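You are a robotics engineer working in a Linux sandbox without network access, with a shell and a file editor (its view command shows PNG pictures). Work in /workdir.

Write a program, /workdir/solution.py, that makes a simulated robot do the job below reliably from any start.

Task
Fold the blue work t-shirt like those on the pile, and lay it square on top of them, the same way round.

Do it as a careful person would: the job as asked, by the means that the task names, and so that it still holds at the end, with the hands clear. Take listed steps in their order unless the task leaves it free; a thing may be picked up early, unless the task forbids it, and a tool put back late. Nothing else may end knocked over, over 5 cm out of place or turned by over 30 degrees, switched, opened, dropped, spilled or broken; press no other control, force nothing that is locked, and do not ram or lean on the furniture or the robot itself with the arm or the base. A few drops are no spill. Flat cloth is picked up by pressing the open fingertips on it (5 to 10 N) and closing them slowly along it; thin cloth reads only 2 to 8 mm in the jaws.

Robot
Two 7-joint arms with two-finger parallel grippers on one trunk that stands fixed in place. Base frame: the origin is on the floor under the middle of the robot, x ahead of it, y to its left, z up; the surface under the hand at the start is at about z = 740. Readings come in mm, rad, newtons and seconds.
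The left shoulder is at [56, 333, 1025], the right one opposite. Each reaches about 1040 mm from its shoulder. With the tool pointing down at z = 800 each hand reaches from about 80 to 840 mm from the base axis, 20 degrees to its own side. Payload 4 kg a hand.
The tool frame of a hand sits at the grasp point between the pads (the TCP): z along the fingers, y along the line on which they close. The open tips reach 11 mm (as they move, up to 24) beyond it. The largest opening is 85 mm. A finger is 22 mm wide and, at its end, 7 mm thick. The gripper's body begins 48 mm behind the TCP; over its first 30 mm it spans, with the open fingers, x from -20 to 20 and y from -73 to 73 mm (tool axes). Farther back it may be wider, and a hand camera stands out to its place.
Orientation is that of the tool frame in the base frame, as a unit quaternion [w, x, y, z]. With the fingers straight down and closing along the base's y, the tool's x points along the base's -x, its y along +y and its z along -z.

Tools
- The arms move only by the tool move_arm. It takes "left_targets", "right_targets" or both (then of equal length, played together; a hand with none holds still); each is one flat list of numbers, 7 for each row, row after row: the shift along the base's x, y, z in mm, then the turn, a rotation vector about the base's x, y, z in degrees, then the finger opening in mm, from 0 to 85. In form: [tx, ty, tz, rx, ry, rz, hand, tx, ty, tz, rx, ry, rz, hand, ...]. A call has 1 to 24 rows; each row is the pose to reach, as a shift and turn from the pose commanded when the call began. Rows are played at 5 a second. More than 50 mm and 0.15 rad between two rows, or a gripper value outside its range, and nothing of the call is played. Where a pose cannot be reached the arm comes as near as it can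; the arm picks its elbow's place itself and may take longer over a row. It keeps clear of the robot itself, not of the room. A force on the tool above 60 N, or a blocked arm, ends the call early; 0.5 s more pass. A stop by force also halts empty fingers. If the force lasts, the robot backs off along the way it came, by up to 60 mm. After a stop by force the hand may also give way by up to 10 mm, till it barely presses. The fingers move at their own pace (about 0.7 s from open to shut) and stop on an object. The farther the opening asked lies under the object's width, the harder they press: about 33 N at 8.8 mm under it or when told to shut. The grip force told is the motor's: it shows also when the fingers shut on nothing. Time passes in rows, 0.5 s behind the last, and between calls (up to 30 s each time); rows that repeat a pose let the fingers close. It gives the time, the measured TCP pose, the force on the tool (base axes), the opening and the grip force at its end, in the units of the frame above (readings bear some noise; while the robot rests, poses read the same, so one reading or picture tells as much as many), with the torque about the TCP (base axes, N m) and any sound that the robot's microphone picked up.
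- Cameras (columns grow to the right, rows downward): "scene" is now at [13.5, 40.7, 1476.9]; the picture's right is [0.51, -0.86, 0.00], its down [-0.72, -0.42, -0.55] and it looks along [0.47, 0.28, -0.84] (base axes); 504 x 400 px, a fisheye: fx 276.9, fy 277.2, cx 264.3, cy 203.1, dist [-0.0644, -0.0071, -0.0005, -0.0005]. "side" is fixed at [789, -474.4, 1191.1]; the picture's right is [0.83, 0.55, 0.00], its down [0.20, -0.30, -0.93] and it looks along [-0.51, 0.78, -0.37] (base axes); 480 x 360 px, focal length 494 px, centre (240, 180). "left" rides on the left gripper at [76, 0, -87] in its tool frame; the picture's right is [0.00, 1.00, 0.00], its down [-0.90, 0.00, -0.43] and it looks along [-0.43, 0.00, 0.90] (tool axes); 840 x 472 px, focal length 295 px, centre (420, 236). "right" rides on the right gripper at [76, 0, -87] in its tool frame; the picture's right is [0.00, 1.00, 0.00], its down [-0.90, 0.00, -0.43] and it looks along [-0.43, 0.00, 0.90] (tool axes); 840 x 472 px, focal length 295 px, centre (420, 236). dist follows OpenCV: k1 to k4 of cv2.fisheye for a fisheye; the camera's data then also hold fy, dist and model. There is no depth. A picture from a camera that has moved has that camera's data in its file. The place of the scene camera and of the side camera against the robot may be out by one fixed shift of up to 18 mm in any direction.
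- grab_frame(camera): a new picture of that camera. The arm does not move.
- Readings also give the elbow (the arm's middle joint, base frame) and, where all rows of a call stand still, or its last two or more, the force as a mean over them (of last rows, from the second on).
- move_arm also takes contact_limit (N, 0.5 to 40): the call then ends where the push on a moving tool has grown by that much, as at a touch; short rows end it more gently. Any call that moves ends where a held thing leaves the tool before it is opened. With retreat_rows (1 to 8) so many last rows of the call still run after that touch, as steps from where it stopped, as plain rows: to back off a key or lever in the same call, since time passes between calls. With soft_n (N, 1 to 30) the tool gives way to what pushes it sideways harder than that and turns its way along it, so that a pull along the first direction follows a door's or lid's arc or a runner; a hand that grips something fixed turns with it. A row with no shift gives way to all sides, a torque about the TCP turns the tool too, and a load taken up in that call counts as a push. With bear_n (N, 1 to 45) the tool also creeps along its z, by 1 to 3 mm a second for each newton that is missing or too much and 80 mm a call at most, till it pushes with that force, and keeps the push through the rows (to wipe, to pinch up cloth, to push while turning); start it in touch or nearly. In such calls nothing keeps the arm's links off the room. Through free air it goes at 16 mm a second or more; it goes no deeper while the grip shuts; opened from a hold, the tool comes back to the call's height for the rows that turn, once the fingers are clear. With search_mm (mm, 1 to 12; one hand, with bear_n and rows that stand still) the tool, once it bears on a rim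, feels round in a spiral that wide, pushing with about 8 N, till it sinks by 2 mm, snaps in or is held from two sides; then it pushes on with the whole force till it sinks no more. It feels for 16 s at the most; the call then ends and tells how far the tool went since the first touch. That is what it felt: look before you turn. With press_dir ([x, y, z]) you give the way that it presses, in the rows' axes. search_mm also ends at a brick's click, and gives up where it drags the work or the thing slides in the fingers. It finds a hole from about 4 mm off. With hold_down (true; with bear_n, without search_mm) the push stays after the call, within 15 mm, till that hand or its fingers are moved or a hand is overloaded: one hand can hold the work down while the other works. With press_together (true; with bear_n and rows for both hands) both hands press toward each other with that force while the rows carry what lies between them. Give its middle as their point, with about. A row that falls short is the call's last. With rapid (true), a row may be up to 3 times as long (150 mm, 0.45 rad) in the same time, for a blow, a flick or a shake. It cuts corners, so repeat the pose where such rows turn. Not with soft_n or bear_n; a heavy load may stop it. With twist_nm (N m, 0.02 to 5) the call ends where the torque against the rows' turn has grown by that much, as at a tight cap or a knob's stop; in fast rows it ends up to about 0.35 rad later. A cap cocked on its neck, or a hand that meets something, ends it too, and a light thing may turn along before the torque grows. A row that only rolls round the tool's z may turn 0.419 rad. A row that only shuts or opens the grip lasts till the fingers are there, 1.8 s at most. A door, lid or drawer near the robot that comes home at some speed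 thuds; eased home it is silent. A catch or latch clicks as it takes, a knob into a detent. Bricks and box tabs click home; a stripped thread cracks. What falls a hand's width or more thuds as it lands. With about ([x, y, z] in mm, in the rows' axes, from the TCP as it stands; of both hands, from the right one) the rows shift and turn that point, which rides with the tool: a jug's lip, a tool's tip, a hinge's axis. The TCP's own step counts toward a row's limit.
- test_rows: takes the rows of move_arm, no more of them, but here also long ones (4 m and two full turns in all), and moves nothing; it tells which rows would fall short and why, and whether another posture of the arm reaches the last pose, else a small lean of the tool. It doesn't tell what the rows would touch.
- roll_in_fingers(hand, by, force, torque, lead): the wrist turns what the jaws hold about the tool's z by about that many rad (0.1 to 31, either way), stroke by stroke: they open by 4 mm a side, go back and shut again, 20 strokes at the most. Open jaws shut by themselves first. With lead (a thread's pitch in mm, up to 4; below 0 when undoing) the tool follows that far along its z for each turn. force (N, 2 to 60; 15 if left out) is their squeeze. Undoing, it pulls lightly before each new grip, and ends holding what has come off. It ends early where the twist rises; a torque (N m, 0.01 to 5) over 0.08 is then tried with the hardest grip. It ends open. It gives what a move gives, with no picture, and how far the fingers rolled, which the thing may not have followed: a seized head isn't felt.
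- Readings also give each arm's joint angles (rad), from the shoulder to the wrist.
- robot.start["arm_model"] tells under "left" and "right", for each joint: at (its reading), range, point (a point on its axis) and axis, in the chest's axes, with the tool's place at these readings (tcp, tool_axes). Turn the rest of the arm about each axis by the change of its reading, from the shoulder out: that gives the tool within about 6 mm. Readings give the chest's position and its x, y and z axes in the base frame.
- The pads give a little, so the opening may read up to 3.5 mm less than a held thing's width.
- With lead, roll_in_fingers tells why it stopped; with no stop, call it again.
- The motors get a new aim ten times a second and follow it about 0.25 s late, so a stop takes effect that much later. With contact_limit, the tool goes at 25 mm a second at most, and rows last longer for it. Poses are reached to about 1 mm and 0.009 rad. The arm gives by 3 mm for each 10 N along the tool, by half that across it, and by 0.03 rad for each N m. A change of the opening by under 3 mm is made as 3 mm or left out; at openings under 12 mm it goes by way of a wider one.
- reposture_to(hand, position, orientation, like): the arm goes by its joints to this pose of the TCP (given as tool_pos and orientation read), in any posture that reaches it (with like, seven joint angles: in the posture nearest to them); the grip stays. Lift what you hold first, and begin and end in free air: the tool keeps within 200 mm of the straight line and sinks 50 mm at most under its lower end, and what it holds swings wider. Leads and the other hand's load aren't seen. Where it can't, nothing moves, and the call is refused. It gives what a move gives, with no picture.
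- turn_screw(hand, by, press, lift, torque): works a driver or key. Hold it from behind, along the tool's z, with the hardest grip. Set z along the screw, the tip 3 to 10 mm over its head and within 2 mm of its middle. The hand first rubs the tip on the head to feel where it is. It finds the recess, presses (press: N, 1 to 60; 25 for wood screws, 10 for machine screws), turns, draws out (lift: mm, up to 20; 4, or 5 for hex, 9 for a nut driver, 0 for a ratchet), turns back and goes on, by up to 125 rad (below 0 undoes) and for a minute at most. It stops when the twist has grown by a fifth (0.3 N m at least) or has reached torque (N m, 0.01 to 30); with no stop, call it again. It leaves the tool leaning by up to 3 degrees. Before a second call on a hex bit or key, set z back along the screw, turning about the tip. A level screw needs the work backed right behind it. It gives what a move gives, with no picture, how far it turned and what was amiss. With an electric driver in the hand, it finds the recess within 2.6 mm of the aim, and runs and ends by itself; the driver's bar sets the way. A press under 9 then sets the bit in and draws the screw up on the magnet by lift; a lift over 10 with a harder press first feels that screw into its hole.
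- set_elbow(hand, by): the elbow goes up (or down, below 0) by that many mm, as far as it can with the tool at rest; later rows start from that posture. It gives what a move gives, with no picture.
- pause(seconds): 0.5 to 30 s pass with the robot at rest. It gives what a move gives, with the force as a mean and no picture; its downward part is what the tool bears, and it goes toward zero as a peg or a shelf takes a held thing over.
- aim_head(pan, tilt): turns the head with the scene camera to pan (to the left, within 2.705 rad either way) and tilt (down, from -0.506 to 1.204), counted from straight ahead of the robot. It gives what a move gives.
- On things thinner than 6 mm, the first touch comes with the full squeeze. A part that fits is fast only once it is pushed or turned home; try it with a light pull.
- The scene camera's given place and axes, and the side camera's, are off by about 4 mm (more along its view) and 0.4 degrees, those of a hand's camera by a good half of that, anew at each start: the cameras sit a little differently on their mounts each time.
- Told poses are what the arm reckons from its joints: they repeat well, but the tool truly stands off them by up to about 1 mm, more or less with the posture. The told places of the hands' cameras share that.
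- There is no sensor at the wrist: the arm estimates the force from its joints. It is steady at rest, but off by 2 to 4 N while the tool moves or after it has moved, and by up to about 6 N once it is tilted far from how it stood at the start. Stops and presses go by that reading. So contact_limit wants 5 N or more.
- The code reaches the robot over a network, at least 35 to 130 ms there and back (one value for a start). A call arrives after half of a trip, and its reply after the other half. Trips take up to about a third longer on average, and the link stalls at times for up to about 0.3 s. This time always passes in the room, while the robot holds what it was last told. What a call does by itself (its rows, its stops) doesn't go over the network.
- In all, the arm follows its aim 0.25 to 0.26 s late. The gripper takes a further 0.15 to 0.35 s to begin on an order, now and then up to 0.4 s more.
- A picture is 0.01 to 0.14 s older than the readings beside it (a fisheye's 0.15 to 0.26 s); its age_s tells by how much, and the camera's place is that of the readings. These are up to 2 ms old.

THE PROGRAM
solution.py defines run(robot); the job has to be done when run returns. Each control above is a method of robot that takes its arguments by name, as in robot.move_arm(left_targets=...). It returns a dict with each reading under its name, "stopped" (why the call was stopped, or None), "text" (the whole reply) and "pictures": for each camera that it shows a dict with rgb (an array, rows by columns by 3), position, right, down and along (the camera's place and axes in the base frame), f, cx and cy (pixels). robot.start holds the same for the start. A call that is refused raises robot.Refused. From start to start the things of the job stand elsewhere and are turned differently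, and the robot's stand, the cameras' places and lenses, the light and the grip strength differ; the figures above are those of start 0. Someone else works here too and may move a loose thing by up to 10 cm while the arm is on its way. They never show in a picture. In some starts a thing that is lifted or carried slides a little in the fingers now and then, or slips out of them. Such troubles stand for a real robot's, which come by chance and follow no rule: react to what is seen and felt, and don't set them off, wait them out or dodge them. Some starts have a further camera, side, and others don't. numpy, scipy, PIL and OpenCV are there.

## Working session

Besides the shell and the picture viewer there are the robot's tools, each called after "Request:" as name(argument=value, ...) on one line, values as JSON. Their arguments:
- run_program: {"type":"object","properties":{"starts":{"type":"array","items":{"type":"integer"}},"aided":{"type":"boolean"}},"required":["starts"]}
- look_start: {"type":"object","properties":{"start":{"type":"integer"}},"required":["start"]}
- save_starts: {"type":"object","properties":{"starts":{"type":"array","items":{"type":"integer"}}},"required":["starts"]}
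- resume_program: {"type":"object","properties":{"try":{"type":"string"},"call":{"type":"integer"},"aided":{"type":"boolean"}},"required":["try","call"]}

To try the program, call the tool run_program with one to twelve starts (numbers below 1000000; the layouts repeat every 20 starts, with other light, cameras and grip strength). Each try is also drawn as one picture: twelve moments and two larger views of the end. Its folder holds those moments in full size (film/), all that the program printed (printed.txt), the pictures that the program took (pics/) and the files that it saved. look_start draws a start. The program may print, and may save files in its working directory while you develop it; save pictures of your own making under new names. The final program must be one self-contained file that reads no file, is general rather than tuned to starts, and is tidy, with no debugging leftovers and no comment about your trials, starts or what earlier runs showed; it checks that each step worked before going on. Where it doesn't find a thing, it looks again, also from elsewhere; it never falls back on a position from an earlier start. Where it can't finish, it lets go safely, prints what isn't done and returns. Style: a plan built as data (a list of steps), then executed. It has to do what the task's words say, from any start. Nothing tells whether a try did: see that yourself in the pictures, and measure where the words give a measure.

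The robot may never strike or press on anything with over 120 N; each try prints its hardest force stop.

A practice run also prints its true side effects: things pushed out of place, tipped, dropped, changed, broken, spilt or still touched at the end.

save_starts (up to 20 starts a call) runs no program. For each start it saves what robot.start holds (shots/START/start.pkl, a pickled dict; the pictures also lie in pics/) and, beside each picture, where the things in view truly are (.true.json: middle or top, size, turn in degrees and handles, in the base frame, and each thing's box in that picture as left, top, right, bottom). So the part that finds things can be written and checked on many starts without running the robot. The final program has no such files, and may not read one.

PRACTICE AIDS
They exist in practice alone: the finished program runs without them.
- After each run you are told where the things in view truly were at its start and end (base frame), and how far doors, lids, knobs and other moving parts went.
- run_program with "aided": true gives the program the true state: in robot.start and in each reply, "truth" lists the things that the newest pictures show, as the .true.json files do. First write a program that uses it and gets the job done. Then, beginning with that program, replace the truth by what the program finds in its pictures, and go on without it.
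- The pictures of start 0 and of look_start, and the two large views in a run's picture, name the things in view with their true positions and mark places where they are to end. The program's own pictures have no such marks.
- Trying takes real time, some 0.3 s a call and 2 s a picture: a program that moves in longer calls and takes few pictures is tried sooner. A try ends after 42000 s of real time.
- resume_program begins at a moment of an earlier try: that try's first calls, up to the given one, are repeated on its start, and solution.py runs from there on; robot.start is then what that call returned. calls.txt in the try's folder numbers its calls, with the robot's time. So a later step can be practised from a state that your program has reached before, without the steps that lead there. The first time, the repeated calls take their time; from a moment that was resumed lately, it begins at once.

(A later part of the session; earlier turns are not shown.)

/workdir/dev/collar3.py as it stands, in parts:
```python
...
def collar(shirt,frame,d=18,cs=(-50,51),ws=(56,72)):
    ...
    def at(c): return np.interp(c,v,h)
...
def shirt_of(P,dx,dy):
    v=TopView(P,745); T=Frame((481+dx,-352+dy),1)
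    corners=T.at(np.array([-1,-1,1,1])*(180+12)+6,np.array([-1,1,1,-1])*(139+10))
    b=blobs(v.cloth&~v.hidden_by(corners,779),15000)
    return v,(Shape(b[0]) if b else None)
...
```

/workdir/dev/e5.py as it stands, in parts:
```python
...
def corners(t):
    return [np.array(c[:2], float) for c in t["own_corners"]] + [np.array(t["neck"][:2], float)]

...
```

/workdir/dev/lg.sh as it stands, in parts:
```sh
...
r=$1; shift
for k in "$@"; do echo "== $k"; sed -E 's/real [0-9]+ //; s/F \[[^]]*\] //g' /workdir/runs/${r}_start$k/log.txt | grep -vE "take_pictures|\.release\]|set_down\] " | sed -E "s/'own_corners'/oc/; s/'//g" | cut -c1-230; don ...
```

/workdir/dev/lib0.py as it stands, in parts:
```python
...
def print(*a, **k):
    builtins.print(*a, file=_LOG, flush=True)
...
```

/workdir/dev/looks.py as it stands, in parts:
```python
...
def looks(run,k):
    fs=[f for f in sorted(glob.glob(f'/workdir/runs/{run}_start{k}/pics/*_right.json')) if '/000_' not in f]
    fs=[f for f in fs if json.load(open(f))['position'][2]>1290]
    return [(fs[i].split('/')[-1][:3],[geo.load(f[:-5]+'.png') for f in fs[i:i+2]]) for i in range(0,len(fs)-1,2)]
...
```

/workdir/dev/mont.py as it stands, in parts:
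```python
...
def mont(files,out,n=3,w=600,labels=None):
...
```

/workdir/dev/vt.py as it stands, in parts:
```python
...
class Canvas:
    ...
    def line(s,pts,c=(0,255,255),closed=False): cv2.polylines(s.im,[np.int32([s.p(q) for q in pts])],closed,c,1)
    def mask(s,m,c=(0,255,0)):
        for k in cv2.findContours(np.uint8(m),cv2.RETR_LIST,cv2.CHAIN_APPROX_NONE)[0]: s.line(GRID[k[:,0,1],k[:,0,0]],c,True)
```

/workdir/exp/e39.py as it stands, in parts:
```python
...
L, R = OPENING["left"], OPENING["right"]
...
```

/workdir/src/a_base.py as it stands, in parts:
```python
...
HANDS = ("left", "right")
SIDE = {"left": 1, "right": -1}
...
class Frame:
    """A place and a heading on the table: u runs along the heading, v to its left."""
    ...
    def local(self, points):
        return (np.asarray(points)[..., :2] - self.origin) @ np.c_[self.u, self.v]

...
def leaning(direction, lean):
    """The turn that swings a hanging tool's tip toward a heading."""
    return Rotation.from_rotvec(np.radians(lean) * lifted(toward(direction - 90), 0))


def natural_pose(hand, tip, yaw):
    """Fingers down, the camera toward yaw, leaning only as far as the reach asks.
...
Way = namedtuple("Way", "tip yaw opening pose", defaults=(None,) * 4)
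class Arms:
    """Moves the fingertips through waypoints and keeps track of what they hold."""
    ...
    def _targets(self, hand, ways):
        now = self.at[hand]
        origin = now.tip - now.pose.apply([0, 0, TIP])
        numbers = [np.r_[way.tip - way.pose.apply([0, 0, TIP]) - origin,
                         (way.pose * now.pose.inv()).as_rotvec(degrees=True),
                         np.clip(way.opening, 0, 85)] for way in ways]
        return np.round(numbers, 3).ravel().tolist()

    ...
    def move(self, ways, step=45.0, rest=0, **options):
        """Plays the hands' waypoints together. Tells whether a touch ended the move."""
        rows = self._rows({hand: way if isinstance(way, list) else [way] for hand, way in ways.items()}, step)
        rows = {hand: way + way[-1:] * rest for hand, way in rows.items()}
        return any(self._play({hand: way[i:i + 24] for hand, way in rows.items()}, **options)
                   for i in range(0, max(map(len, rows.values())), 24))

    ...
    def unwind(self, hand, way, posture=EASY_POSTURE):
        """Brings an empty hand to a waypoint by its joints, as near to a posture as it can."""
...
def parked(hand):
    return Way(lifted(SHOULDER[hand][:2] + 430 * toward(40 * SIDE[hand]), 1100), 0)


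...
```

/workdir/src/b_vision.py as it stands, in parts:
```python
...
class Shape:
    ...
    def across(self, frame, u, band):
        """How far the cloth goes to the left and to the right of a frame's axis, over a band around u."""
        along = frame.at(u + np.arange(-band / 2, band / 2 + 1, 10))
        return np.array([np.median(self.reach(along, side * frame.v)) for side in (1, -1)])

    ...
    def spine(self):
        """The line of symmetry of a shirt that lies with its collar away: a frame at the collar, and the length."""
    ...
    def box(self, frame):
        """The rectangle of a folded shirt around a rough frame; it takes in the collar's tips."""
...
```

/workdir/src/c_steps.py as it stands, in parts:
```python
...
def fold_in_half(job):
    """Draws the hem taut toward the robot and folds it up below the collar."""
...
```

View /workdir/v/m.png

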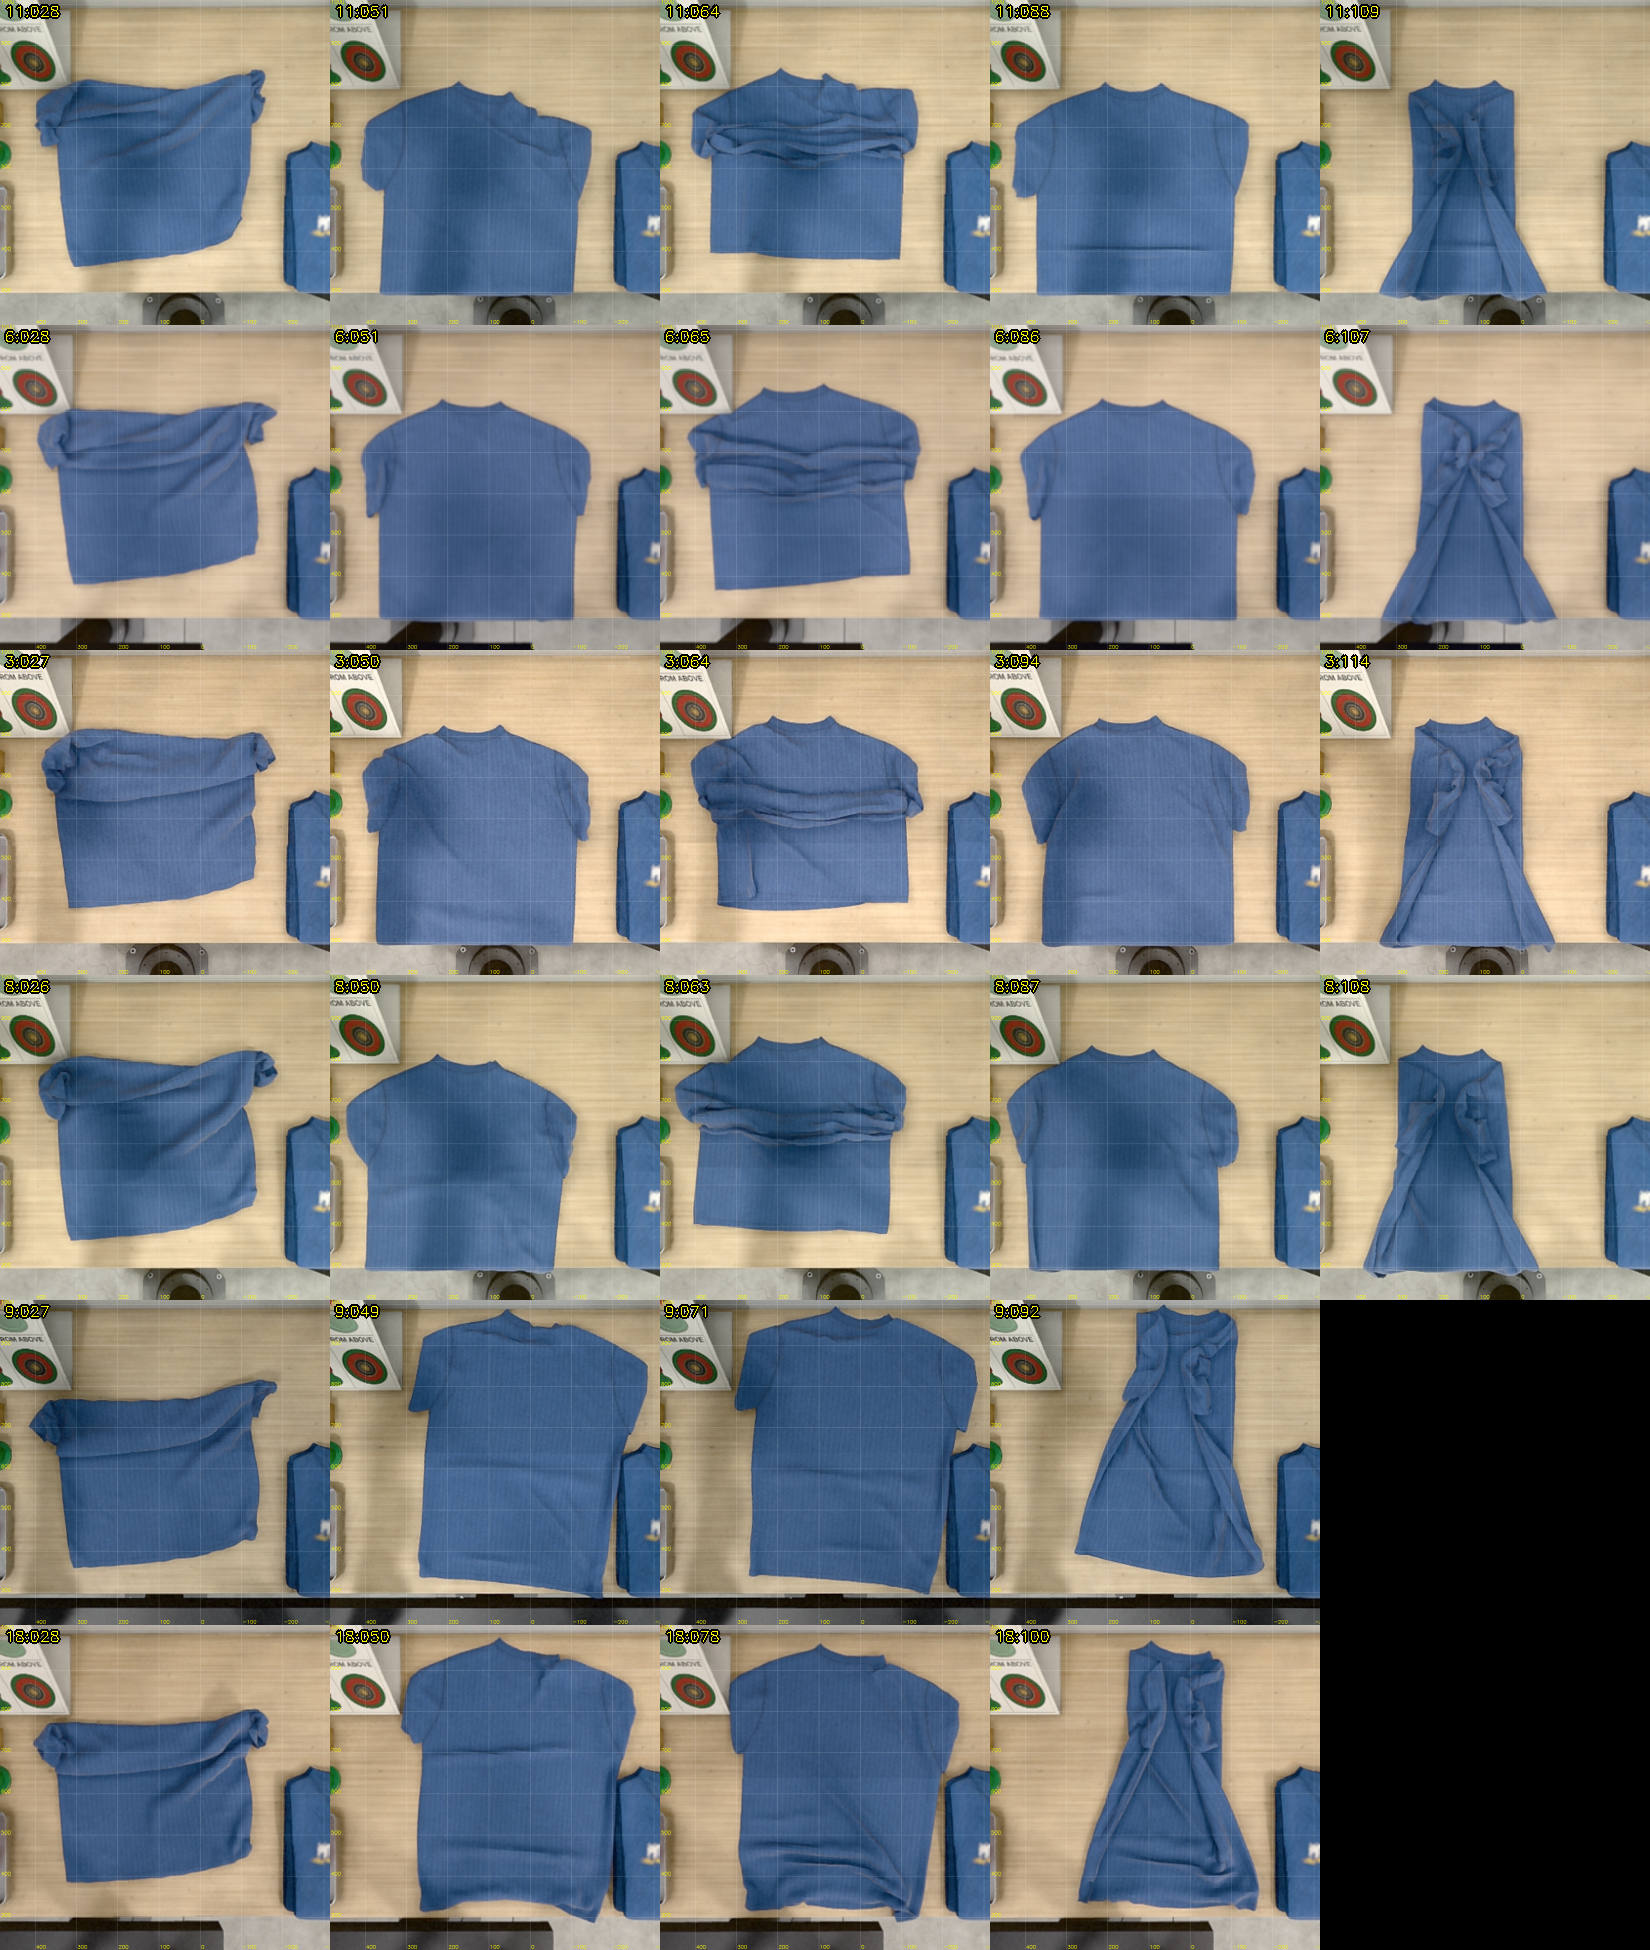

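```bash
cd /workdir && sed -E 's/real [0-9]+ //' runs/043_start18/log.txt | grep -E "lay_out|fold_" | cut -c1-260; python3 - <<'X'
exec(open('/workdir/dev/collar3.py').read().split("if __name__=='__main__':\n  ims")[0])
open('/workdir/dev/sl.py','w').write('''# usage: sl.py RUN_k:i ... : sleeve folds (look i = laid)
exec(open('/workdir/dev/collar3.py').read().split("if __name__=='__main__':\\n  ims")[0])
import re
ims=[];lab=[]
for a in sys.argv[1:]:
    a,i=a.split(':'); i=int(i); r,k=a.split('_'); k=int(k); dx,dy=OFF[k%20]; L=looks(r,k)
    v,s=shirt_of(L[i][1],dx,dy); f,ln=s.spine(); v2,s2=shirt_of(L[i+1][1],dx,dy)
    c,w,sc,tips=collar(s,f); c2,w2,sc2,tips2=collar(s2,f)
    e=[np.round(s2.across(f,u,20)) for u in (-70,-120,-180,-240,-300)]
    print(a,f'c {c:.0f} (s{sc:.0f}) -> {c2:.0f} (s{sc2:.0f}) | edges',*e,flush=True)
    y=s.centre[1]; x=f.origin[0]
    for vv,m in ((v,None),(v2,s.mask)):
        cv=Canvas(vv.rgb,x-420,x+30,y-330,y+330,1.0,0.7); cv.line([f.at(0),f.at(-ln)])
        if m is not None: cv.mask(m)
        for sd in (1,-1): cv.line([f.at(0,sd*130),f.at(-ln,sd*130)])
        if os.path.exists(f'/workdir/runs/{r}_start{k}/log.txt'):
          for l in open(f'/workdir/runs/{r}_start{k}/log.txt'):
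            if l[0].isdigit() and int(L[i][0])<int(l.split()[0])<int(L[i+1][0]) and ('fold_in.pinch' in l or 'fold_in.fold_over' in l):
                for p in re.findall(r'[lr] \\[(-?\\d+), (-?\\d+), \\d+\\]',l): cv.dot(np.array(p,float),(0,0,255) if 'pinch' in l else (0,255,255))
        ims.append(cv.im); lab.append(a)
mont(ims,'/workdir/v/m.png',4,480,lab)
''')
X
python3 dev/sl.py 043_11:4 043_6:4 043_3:4 043_8:4 043_9:3 043_18:3 042_169:5 042_178:5
```

```text
29 [lay_out.take_edges] t 72.8  | l [321, -90, 744] lean 5 F [-0.8, -0.6, 6.9] w 3.2 g 17.8 | r [384, -506, 744] lean 4 F [1.6, 2.0, 7.1] w 3.6 g 26.8
30 [lay_out.carry] t 79.2  | l [836, -182, 1448] lean 104 F [-4.0, -0.6, -1.6] w 2.9 g 17.6 | r [820, -569, 1452] lean 75 F [0.6, -3.5, 0.6] w 3.6 g 26.1
31 [lay_out.carry] t 81.3  | l [869, -187, 1411] lean 111 F [-4.2, 0.6, -1.3] w 2.9 g 17.1 | r [849, -574, 1415] lean 74 F [2.5, -0.8, 1.1] w 3.6 g 26.3
33 [lay_out.carry] t 87.8  | l [325, -157, 836] lean 1 F [-0.3, 1.6, 1.5] w 2.9 g 17.0 | r [306, -545, 839] lean 0 F [1.1, -0.9, 1.5] w 3.6 g 25.5
34 [lay_out.carry] t 89.2  | l [250, -154, 752] lean 10 F [-0.2, 1.1, 1.4] w 2.9 g 17.1 | r [230, -541, 755] lean 4 F [3.4, 2.0, 3.2] w 3.6 g 26.0
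35 [lay_out.release] t 90.7  | l [250, -154, 751] lean 10 F [-0.5, 1.1, 1.1] w 33.8 g 0.1 | r [230, -541, 755] lean 4 F [2.1, -0.5, 0.4] w 34.6 g 0.1
36 [lay_out.release] t 92.3  | l [250, -153, 872] lean 10 F [0.0, -0.4, 0.6] w 33.8 g 0.1 | r [230, -541, 875] lean 0 F [2.3, 0.5, 0.3] w 34.6 g 0.0
46 [lay_out.take_edges] t 119.6  | l [248, -149, 744] lean 4 F [-1.4, -0.3, 8.1] w 2.9 g 18.5 | r [260, -572, 744] lean 4 F [1.4, -0.4, 7.1] w 2.5 g 28.0
47 [lay_out.take_edges] t 121.4  | r [259, -572, 744] lean 4 F [2.4, 2.1, 2.0] w 47.9 g 0.1
51 [lay_out.take_edges] t 137.0  | r [261, -566, 744] lean 4 F [1.5, -1.1, 6.9] w 2.5 g 8.5
52 [lay_out.take_edges] t 138.2  | r [260, -565, 750] lean 4 F [2.2, 0.6, 0.8] w 2.5 g 8.3
53 [lay_out.carry] t 143.8  | l [808, -184, 1472] lean 101 F [-4.0, 0.3, -2.5] w 2.9 g 18.6 | r [790, -571, 1474] lean 75 F [1.7, -2.4, 1.0] w 2.2 g 7.8
54 [lay_out.carry] t 146.1  | l [870, -187, 1412] lean 112 F [-3.6, 0.0, -2.0] w 2.9 g 18.6 | r [849, -574, 1413] lean 74 F [2.3, -2.0, 1.7] w 2.2 g 7.9
56 [lay_out.carry] t 152.4  | l [326, -158, 836] lean 0 F [0.4, -0.2, 1.0] w 2.9 g 18.2 | r [305, -545, 839] lean 1 F [3.9, -1.3, 2.4] w 2.2 g 7.8
57 [lay_out.carry] t 153.8  | l [251, -154, 751] lean 10 F [-0.5, 1.1, 2.0] w 2.9 g 18.1 | r [228, -541, 753] lean 4 F [1.3, -0.1, 1.3] w 2.2 g 8.1
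58 [lay_out.release] t 155.1  | l [251, -154, 751] lean 10 F [-0.7, 1.0, 1.5] w 33.8 g 0.0 | r [230, -541, 753] lean 4 F [1.2, -1.3, 0.9] w 33.8 g 0.1
59 [lay_out.release] t 157.3  | l [251, -154, 871] lean 10 F [0.1, 1.4, 1.3] w 33.8 g 0.0 | r [229, -542, 873] lean 0 F [0.9, 1.6, 1.2] w 33.8 g 0.1
70 [fold_in.pinch] t 182.6  | l [692, -120, 748] lean 12 F [-0.4, -0.7, 7.0] w 7.6 g 5.6 | r [674, -614, 746] lean 0 F [3.0, 0.6, 7.0] w 7.2 g 6.9
71 [fold_in.pinch] t 183.8  | l [692, -118, 751] lean 12 F [-0.6, -0.3, -0.3] w 7.6 g 4.6 | r [673, -614, 750] lean 0 F [2.9, -0.3, -0.7] w 6.8 g 3.8
72 [fold_in.fold_over] t 186.6  | l [686, -330, 760] lean 39 F [-2.5, 1.5, 2.6] w 5.0 g 42.1
73 [fold_over.release] t 187.8  | l [685, -330, 758] lean 39 F [-1.9, 0.5, 1.8] w 33.8 g 0.0
74 [fold_over.release] t 189.9  | l [616, -174, 877] lean 13 F [-0.7, 0.0, -0.9] w 33.8 g 0.2
75 [fold_in.fold_over] t 192.9  | r [698, -380, 758] lean 0 F [1.2, -2.0, 1.4] w 4.7 g 41.4
76 [fold_over.release] t 194.0  | r [698, -380, 758] lean 0 F [1.6, -1.3, 0.7] w 33.5 g 0.0
77 [fold_over.release] t 196.0  | r [607, -524, 878] lean 0 F [1.3, -0.2, 0.3] w 33.5 g 0.1
043_11 c -6 (s48) -> -10 (s44) | edges [128. 125.] [123. 124.] [120. 125.] [122. 124.] [125. 124.]
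043_6 c 16 (s38) -> 10 (s42) | edges [110. 127.] [114. 129.] [112. 129.] [114. 131.] [120. 133.]
043_3 c 24 (s48) -> 24 (s50) | edges [127. 122.] [137. 132.] [139. 130.] [141. 130.] [151. 132.]
043_8 c -2 (s41) -> -4 (s51) | edges [126. 125.] [129. 128.] [130. 133.] [135. 138.] [140. 141.]
043_9 c -4 (s49) -> -2 (s46) | edges [125. 120.] [122. 116.] [134. 121.] [142. 122.] [165. 125.]
043_18 c -4 (s41) -> -4 (s51) | edges [116. 113.] [115. 112.] [112. 116.] [108. 120.] [126. 124.]
042_169 c 2 (s35) -> 6 (s46) | edges [137. 115.] [131. 116.] [125. 121.] [120. 125.] [122. 129.]
042_178 c -8 (s52) -> -4 (s54) | edges [106. 133.] [103. 132.] [100. 132.] [100. 133.] [123. 136.]
```

View /workdir/v/m.png

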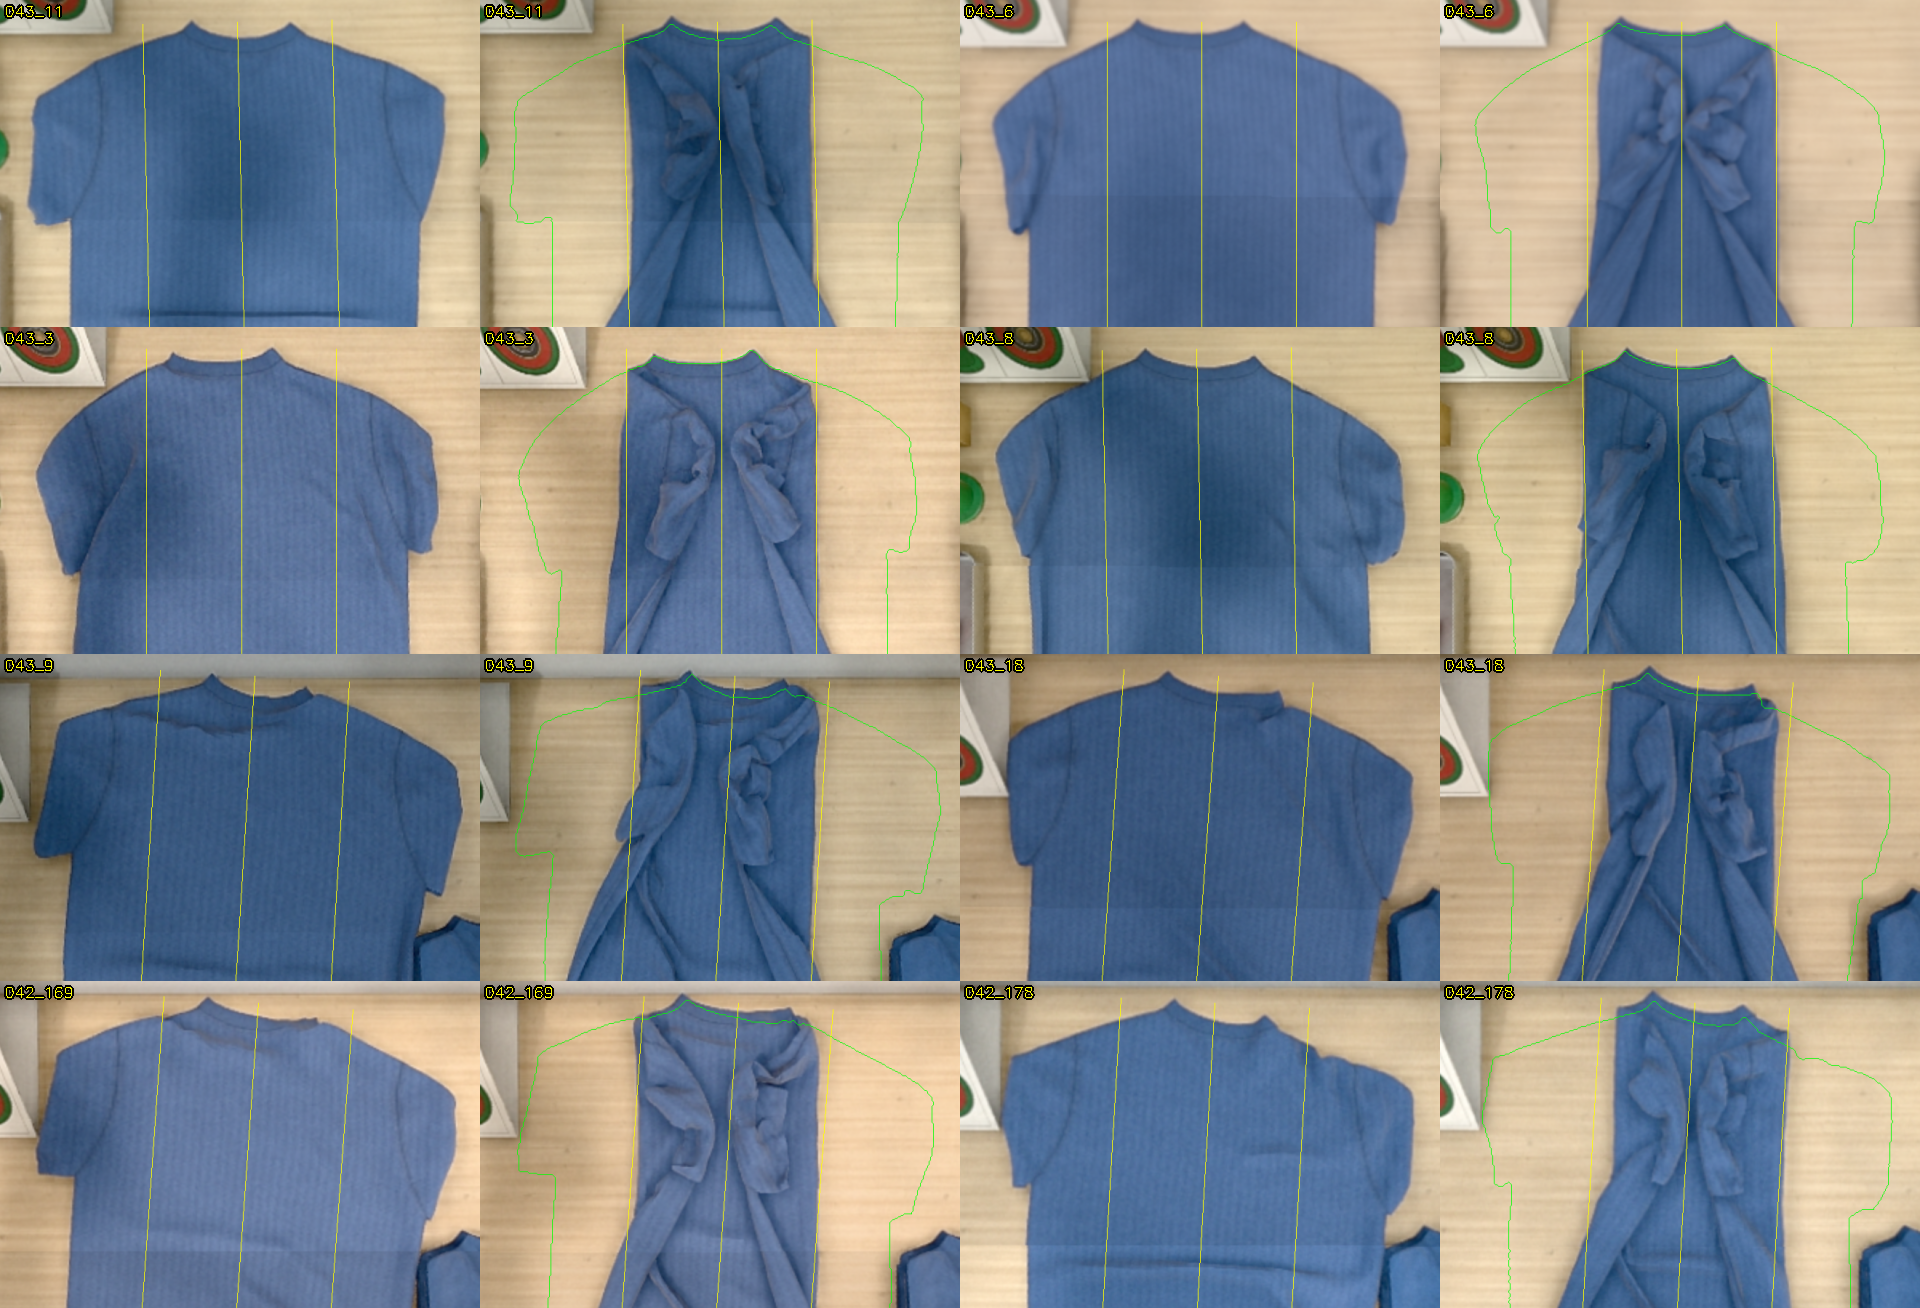

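```bash
cd /workdir && sed -E 's/real [0-9]+ //' runs/043_start18/log.txt | sed -n '/^37 /,/^53 /p' | cut -c1-330; python3 - <<'X'
exec(open('/workdir/dev/collar3.py').read().split("if __name__=='__main__':\n  ims")[0])
L=looks('043',18); dx,dy=OFF[18]; ims=[]
for i in (2,3):
    v,s=shirt_of(L[i][1],dx,dy); print(s.corners(0), s.spine()[0].origin, s.spine()[1])
    c=Canvas(v.rgb,140,520,-680,-60,0.8,0.7); c.mask(s.mask)
    for p in s.corners(0): c.dot(p)
    ims.append(c.im)
mont(ims,'/workdir/v/m.png',2,760,['a','b'])
X
```

```text
37 [see_shirt.take_pictures] t 97.4  | l [389, 607, 1095] lean 0 F [0.4, 0.0, 1.3] w 33.8 g 0.0 | r [354, -332, 1198] lean 6 F [1.0, 1.2, 1.4] w 85.0 g 0.0
39 [see_shirt.take_pictures] t 98.7  | r [475, -331, 1236] lean 28 F [2.8, -0.9, 0.1] w 85.0 g 0.1
     truth {'centre': [557, -378, 746], 'top_z': 767, 'own_corners': [[188, -563, 737], [220, -134, 742], [729, -152, 748], [701, -595, 741]], 'neck': [851, -399, 742]} 0.9 pic 40
41 [take_edges.set_down] t 104.6  | l [249, -148, 857] lean 9 F [-0.7, -1.1, 1.6] w 47.9 g 0.0 | r [260, -572, 860] lean 0 F [1.3, 0.2, -0.1] w 50.0 g 0.0
44 [take_edges.set_down] t 106.0  | l [248, -147, 747] lean 3 F [0.0, 0.1, 0.9] w 47.9 g 0.1 | r [260, -571, 751] lean 4 F [1.8, 2.5, 5.2] w 50.0 g 0.1
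45 [take_edges.set_down] t 107.8  | l [249, -148, 741] lean 3 F [-0.3, 0.1, 4.1] w 47.9 g 0.0 | r [260, -571, 750] lean 4 F [2.2, 2.3, 5.5] w 46.8 g 0.1
46 [lay_out.take_edges] t 119.6  | l [248, -149, 744] lean 4 F [-1.4, -0.3, 8.1] w 2.9 g 18.5 | r [260, -572, 744] lean 4 F [1.4, -0.4, 7.1] w 2.5 g 28.0
47 [lay_out.take_edges] t 121.4  | r [259, -572, 744] lean 4 F [2.4, 2.1, 2.0] w 47.9 g 0.1
48 [take_edges.set_down] t 123.3  | r [260, -566, 860] lean 0 F [3.2, -1.4, 1.9] w 60.1 g 0.0
49 [take_edges.set_down] t 124.5  | r [260, -566, 748] lean 4 F [3.5, -1.1, 1.3] w 60.1 g 0.0
50 [take_edges.set_down] t 125.6  | r [260, -566, 744] lean 4 F [3.8, -0.6, 2.0] w 60.1 g 0.1
51 [lay_out.take_edges] t 137.0  | r [261, -566, 744] lean 4 F [1.5, -1.1, 6.9] w 2.5 g 8.5
52 [lay_out.take_edges] t 138.2  | r [260, -565, 750] lean 4 F [2.2, 0.6, 0.8] w 2.5 g 8.3
53 [lay_out.carry] t 143.8  | l [808, -184, 1472] lean 101 F [-4.0, 0.3, -2.5] w 2.9 g 18.6 | r [790, -571, 1474] lean 75 F [1.7, -2.4, 1.0] w 2.2 g 7.8
(array([ 219.25, -138.  ]), array([ 189.6, -554.4])) [ 876.32917738 -376.8995917 ] 638.0
(array([ 221.        , -128.33333333]), array([ 202.54545455, -535.45454545])) [ 858.45420115 -372.68619943] 635.0
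```

View /workdir/v/m.png

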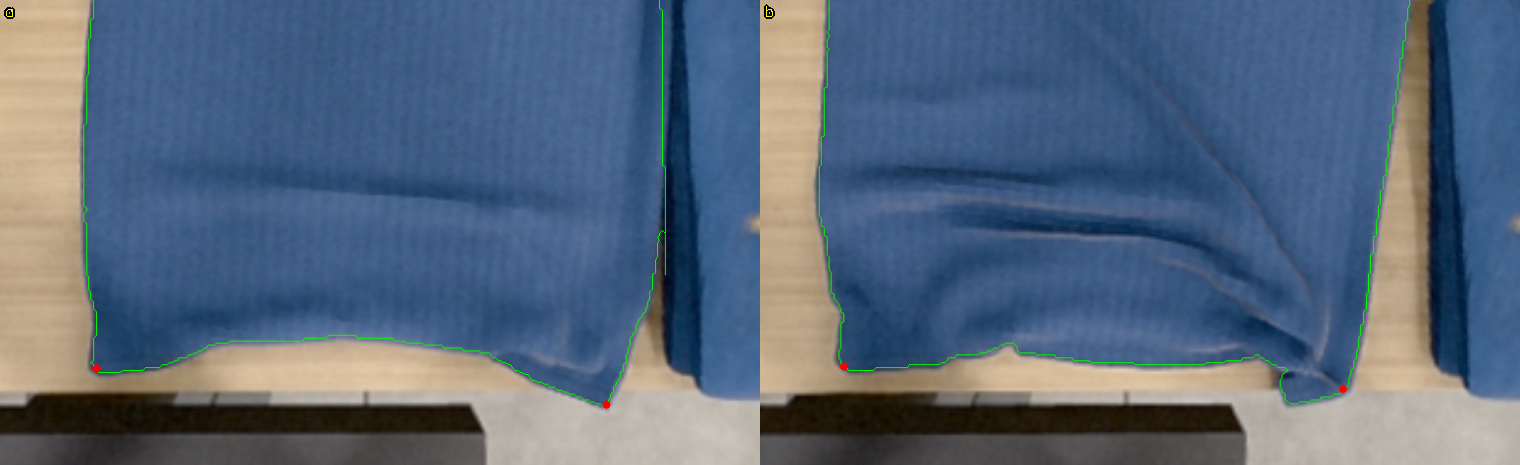

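```bash
cd /workdir && cat > dev/hl.py <<'X'
# usage: hl.py RUN_k ... : lengths around the half fold
exec(open('/workdir/dev/collar3.py').read().split("if __name__=='__main__':\n  ims")[0])
import re
for a in sys.argv[1:]:
    r,k=a.split('_'); k=int(k); dx,dy=OFF[k%20]; L=looks(r,k); out=[]; prev=None; n=0
    for name,P in L[3:]:
        v,s=shirt_of(P,dx,dy)
        if s is None or n==3: break
        if prev is not None and (s.area<112000 or n):
            b=s.box(Frame(s.centre,-90*n)); U,V=b.frame.local(s.points).T
            if n==0: f,ln=prev.spine(); out.append(f'strip {ln:.0f} top {f.origin[0]-dx:.0f} w '+' '.join(f'{prev.across(f,u,40).sum():.0f}' for u in (-100,-220,-350,-480,50-ln)))
            out.append(f'{b.length:.0f}x{b.width:.0f}({np.ptp(V):.0f})'); n+=1
        elif s.area>130000: prev=s
    t=''
    if os.path.exists(f'/workdir/runs/{r}_start{k}/log.txt'):
      for l in open(f'/workdir/runs/{r}_start{k}/log.txt'):
        if '[fold_in_half.' in l: t+=' '+'/'.join(str(int(x)-dx) for x in re.findall(r'[lr] \[(-?\d+),',l))
    print(a,*out,'|',t,flush=True)
X
python3 dev/hl.py 042_{169,178,163,166,161,171}
```

```text
042_169 strip 663 top 986 w 249 248 256 256 247 351x255(267) 360x256(261) 364x252(266) |  356/331 356/330 344/329 898/882
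042_178 strip 647 top 970 w 240 243 261 255 245 361x251(274) 364x254(262) 367x251(268) |  358/335 335 351/330 888/868
042_163 strip 662 top 984 w 254 239 234 241 243 348x262(272) 356x265(273) 360x264(270) |  347/343 243/244 814/813
042_166 strip 684 top 988 w 258 257 254 248 249 347x266(288) 353x269(280) 358x262(287) |  344/338 295/281 843/828
042_161 strip 682 top 983 w 259 247 245 237 235 348x260(263) 350x265(274) 357x267(269) |  328/328 229/233 793/797
042_171 strip 659 top 942 w 246 252 250 225 227 330x270(289) 340x276(297) 346x273(289) |  328/331 329 254/230 790/765
```

```bash
cd /workdir && cat src/a_base.py > solution.py && cat >> solution.py <<'X'

def run(robot):
    arms = Arms(robot)
    arms.unwind("left", parked("left")); arms.unwind("right", parked("right"))
    for y in (24, -276, -326):
        arms.move({h: Way(np.array([330., y + SIDE[h] * 193, 1000]), 0, 5) for h in HANDS})
        for h in HANDS:
            for z in (850, 800, 756):
                for extra in (0, 20):
                    ways = [Way(np.array([x, y + SIDE[h] * 193., z]), 0, 34, leaning(180, extra) * natural_pose(h, np.array([x, y + SIDE[h] * 193., z]), 0)) for x in (300, 230, 210, 190, 170, 150, 130)]
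                    r = robot.test_rows(**{h + "_targets": arms._targets(h, ways)})
                    print(y, h, z, extra, r["text"].replace("\n", " ")[:230])
X
```

```text
(no output)
```

Request:
run_program(starts=[18], aided=true)

```text
start 18: the program ran to its end; ended at 25 s after 41 calls; force stops 0; side effects: none; picture: runs/044_start18/film.png
truly, at the start (base frame, mm): blue work t-shirt middle [492.0, -369.0, 777.0], its own corners (two of the hem, then the upper outer ends) [[400.0, -423.0, 742.0], [481.0, -337.0, 742.0], [385.0, -269.0, 741.0], [452.0, -432.0, 741.0]], the middle of its top edge [584.0, -253.0, 742.0], 14% lying open; pot brush middle [634.0, 105.0, 802.0], turned -90.0 degrees; brush pot middle [536.0, 95.0, 765.0], turned -90.0 degrees; folded blue t-shirt middle [381.0, -752.0, 769.0], turned -89.0 degrees; folded blue t-shirt middle [398.0, -747.0, 749.0], turned -91.0 degrees; brush block middle [634.0, 105.0, 753.0], turned -90.0 degrees; red towel middle [382.0, 197.0, 767.0], its own corners [[353.0, 218.0, 745.0], [309.0, 95.0, 745.0], [459.0, 153.0, 768.0], [477.0, 315.0, 741.0]], 25% lying open; pot strainer middle [520.0, 191.0, 760.0], turned -90.0 degrees
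truly, at the end (base frame, mm): blue work t-shirt middle [492.0, -369.0, 777.0], its own corners (two of the hem, then the upper outer ends) [[400.0, -423.0, 742.0], [481.0, -337.0, 742.0], [385.0, -269.0, 741.0], [452.0, -432.0, 741.0]], the middle of its top edge [584.0, -253.0, 742.0], 14% lying open; folded blue t-shirt middle [381.0, -752.0, 769.0], turned -89.0 degrees; folded blue t-shirt middle [398.0, -747.0, 749.0], turned -91.0 degrees; brush pot middle [536.0, 95.0, 765.0], turned -90.0 degrees; red towel middle [382.0, 197.0, 767.0], its own corners [[353.0, 218.0, 745.0], [309.0, 95.0, 745.0], [459.0, 153.0, 768.0], [477.0, 315.0, 741.0]], 25% lying open; steel tray middle [347.0, 187.0, 752.0], turned -90.0 degrees; pot brush middle [634.0, 105.0, 802.0], turned -90.0 degrees
24 left 850 0 every row is in reach
24 left 850 20 every row is in reach
24 left 800 0 every row is in reach
24 left 800 20 every row is in reach
24 left 756 0 every row is in reach
24 left 756 20 every row is in reach
24 right 850 0 every row is in reach
24 right 850 20 every row is in reach
24 right 800 0 every row is in reach
24 right 800 20 every row is in reach
24 right 756 0 every row is in reach
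24 right 756 20 every row is in reach
-276 left 850 0 every row is in reach
-276 left 850 20 every row is in reach
-276 left 800 0 every row is in reach
-276 left 800 20 every row is in reach
-276 left 756 0 every row is in reach
-276 left 756 20 every row is in reach
-276 right 850 0 every row is in reach
-276 right 850 20 every row is in reach
-276 right 800 0 every row is in reach
-276 right 800 20 every row is in reach
-276 right 756 0 every row is in reach
-276 right 756 20 every row is in reach
-326 left 850 0 every row is in reach
-326 left 850 20 every row is in reach
-326 left 800 0 every row is in reach
-326 left 800 20 every row is in reach
-326 left 756 0 every row is in reach
-326 left 756 20 every row is in reach
-326 right 850 0 every row is in reach
-326 right 850 20 every row is in reach
-326 right 800 0 every row is in reach
-326 right 800 20 every row is in reach
-326 right 756 0 every row is in reach
-326 right 756 20 every row is in reach
```

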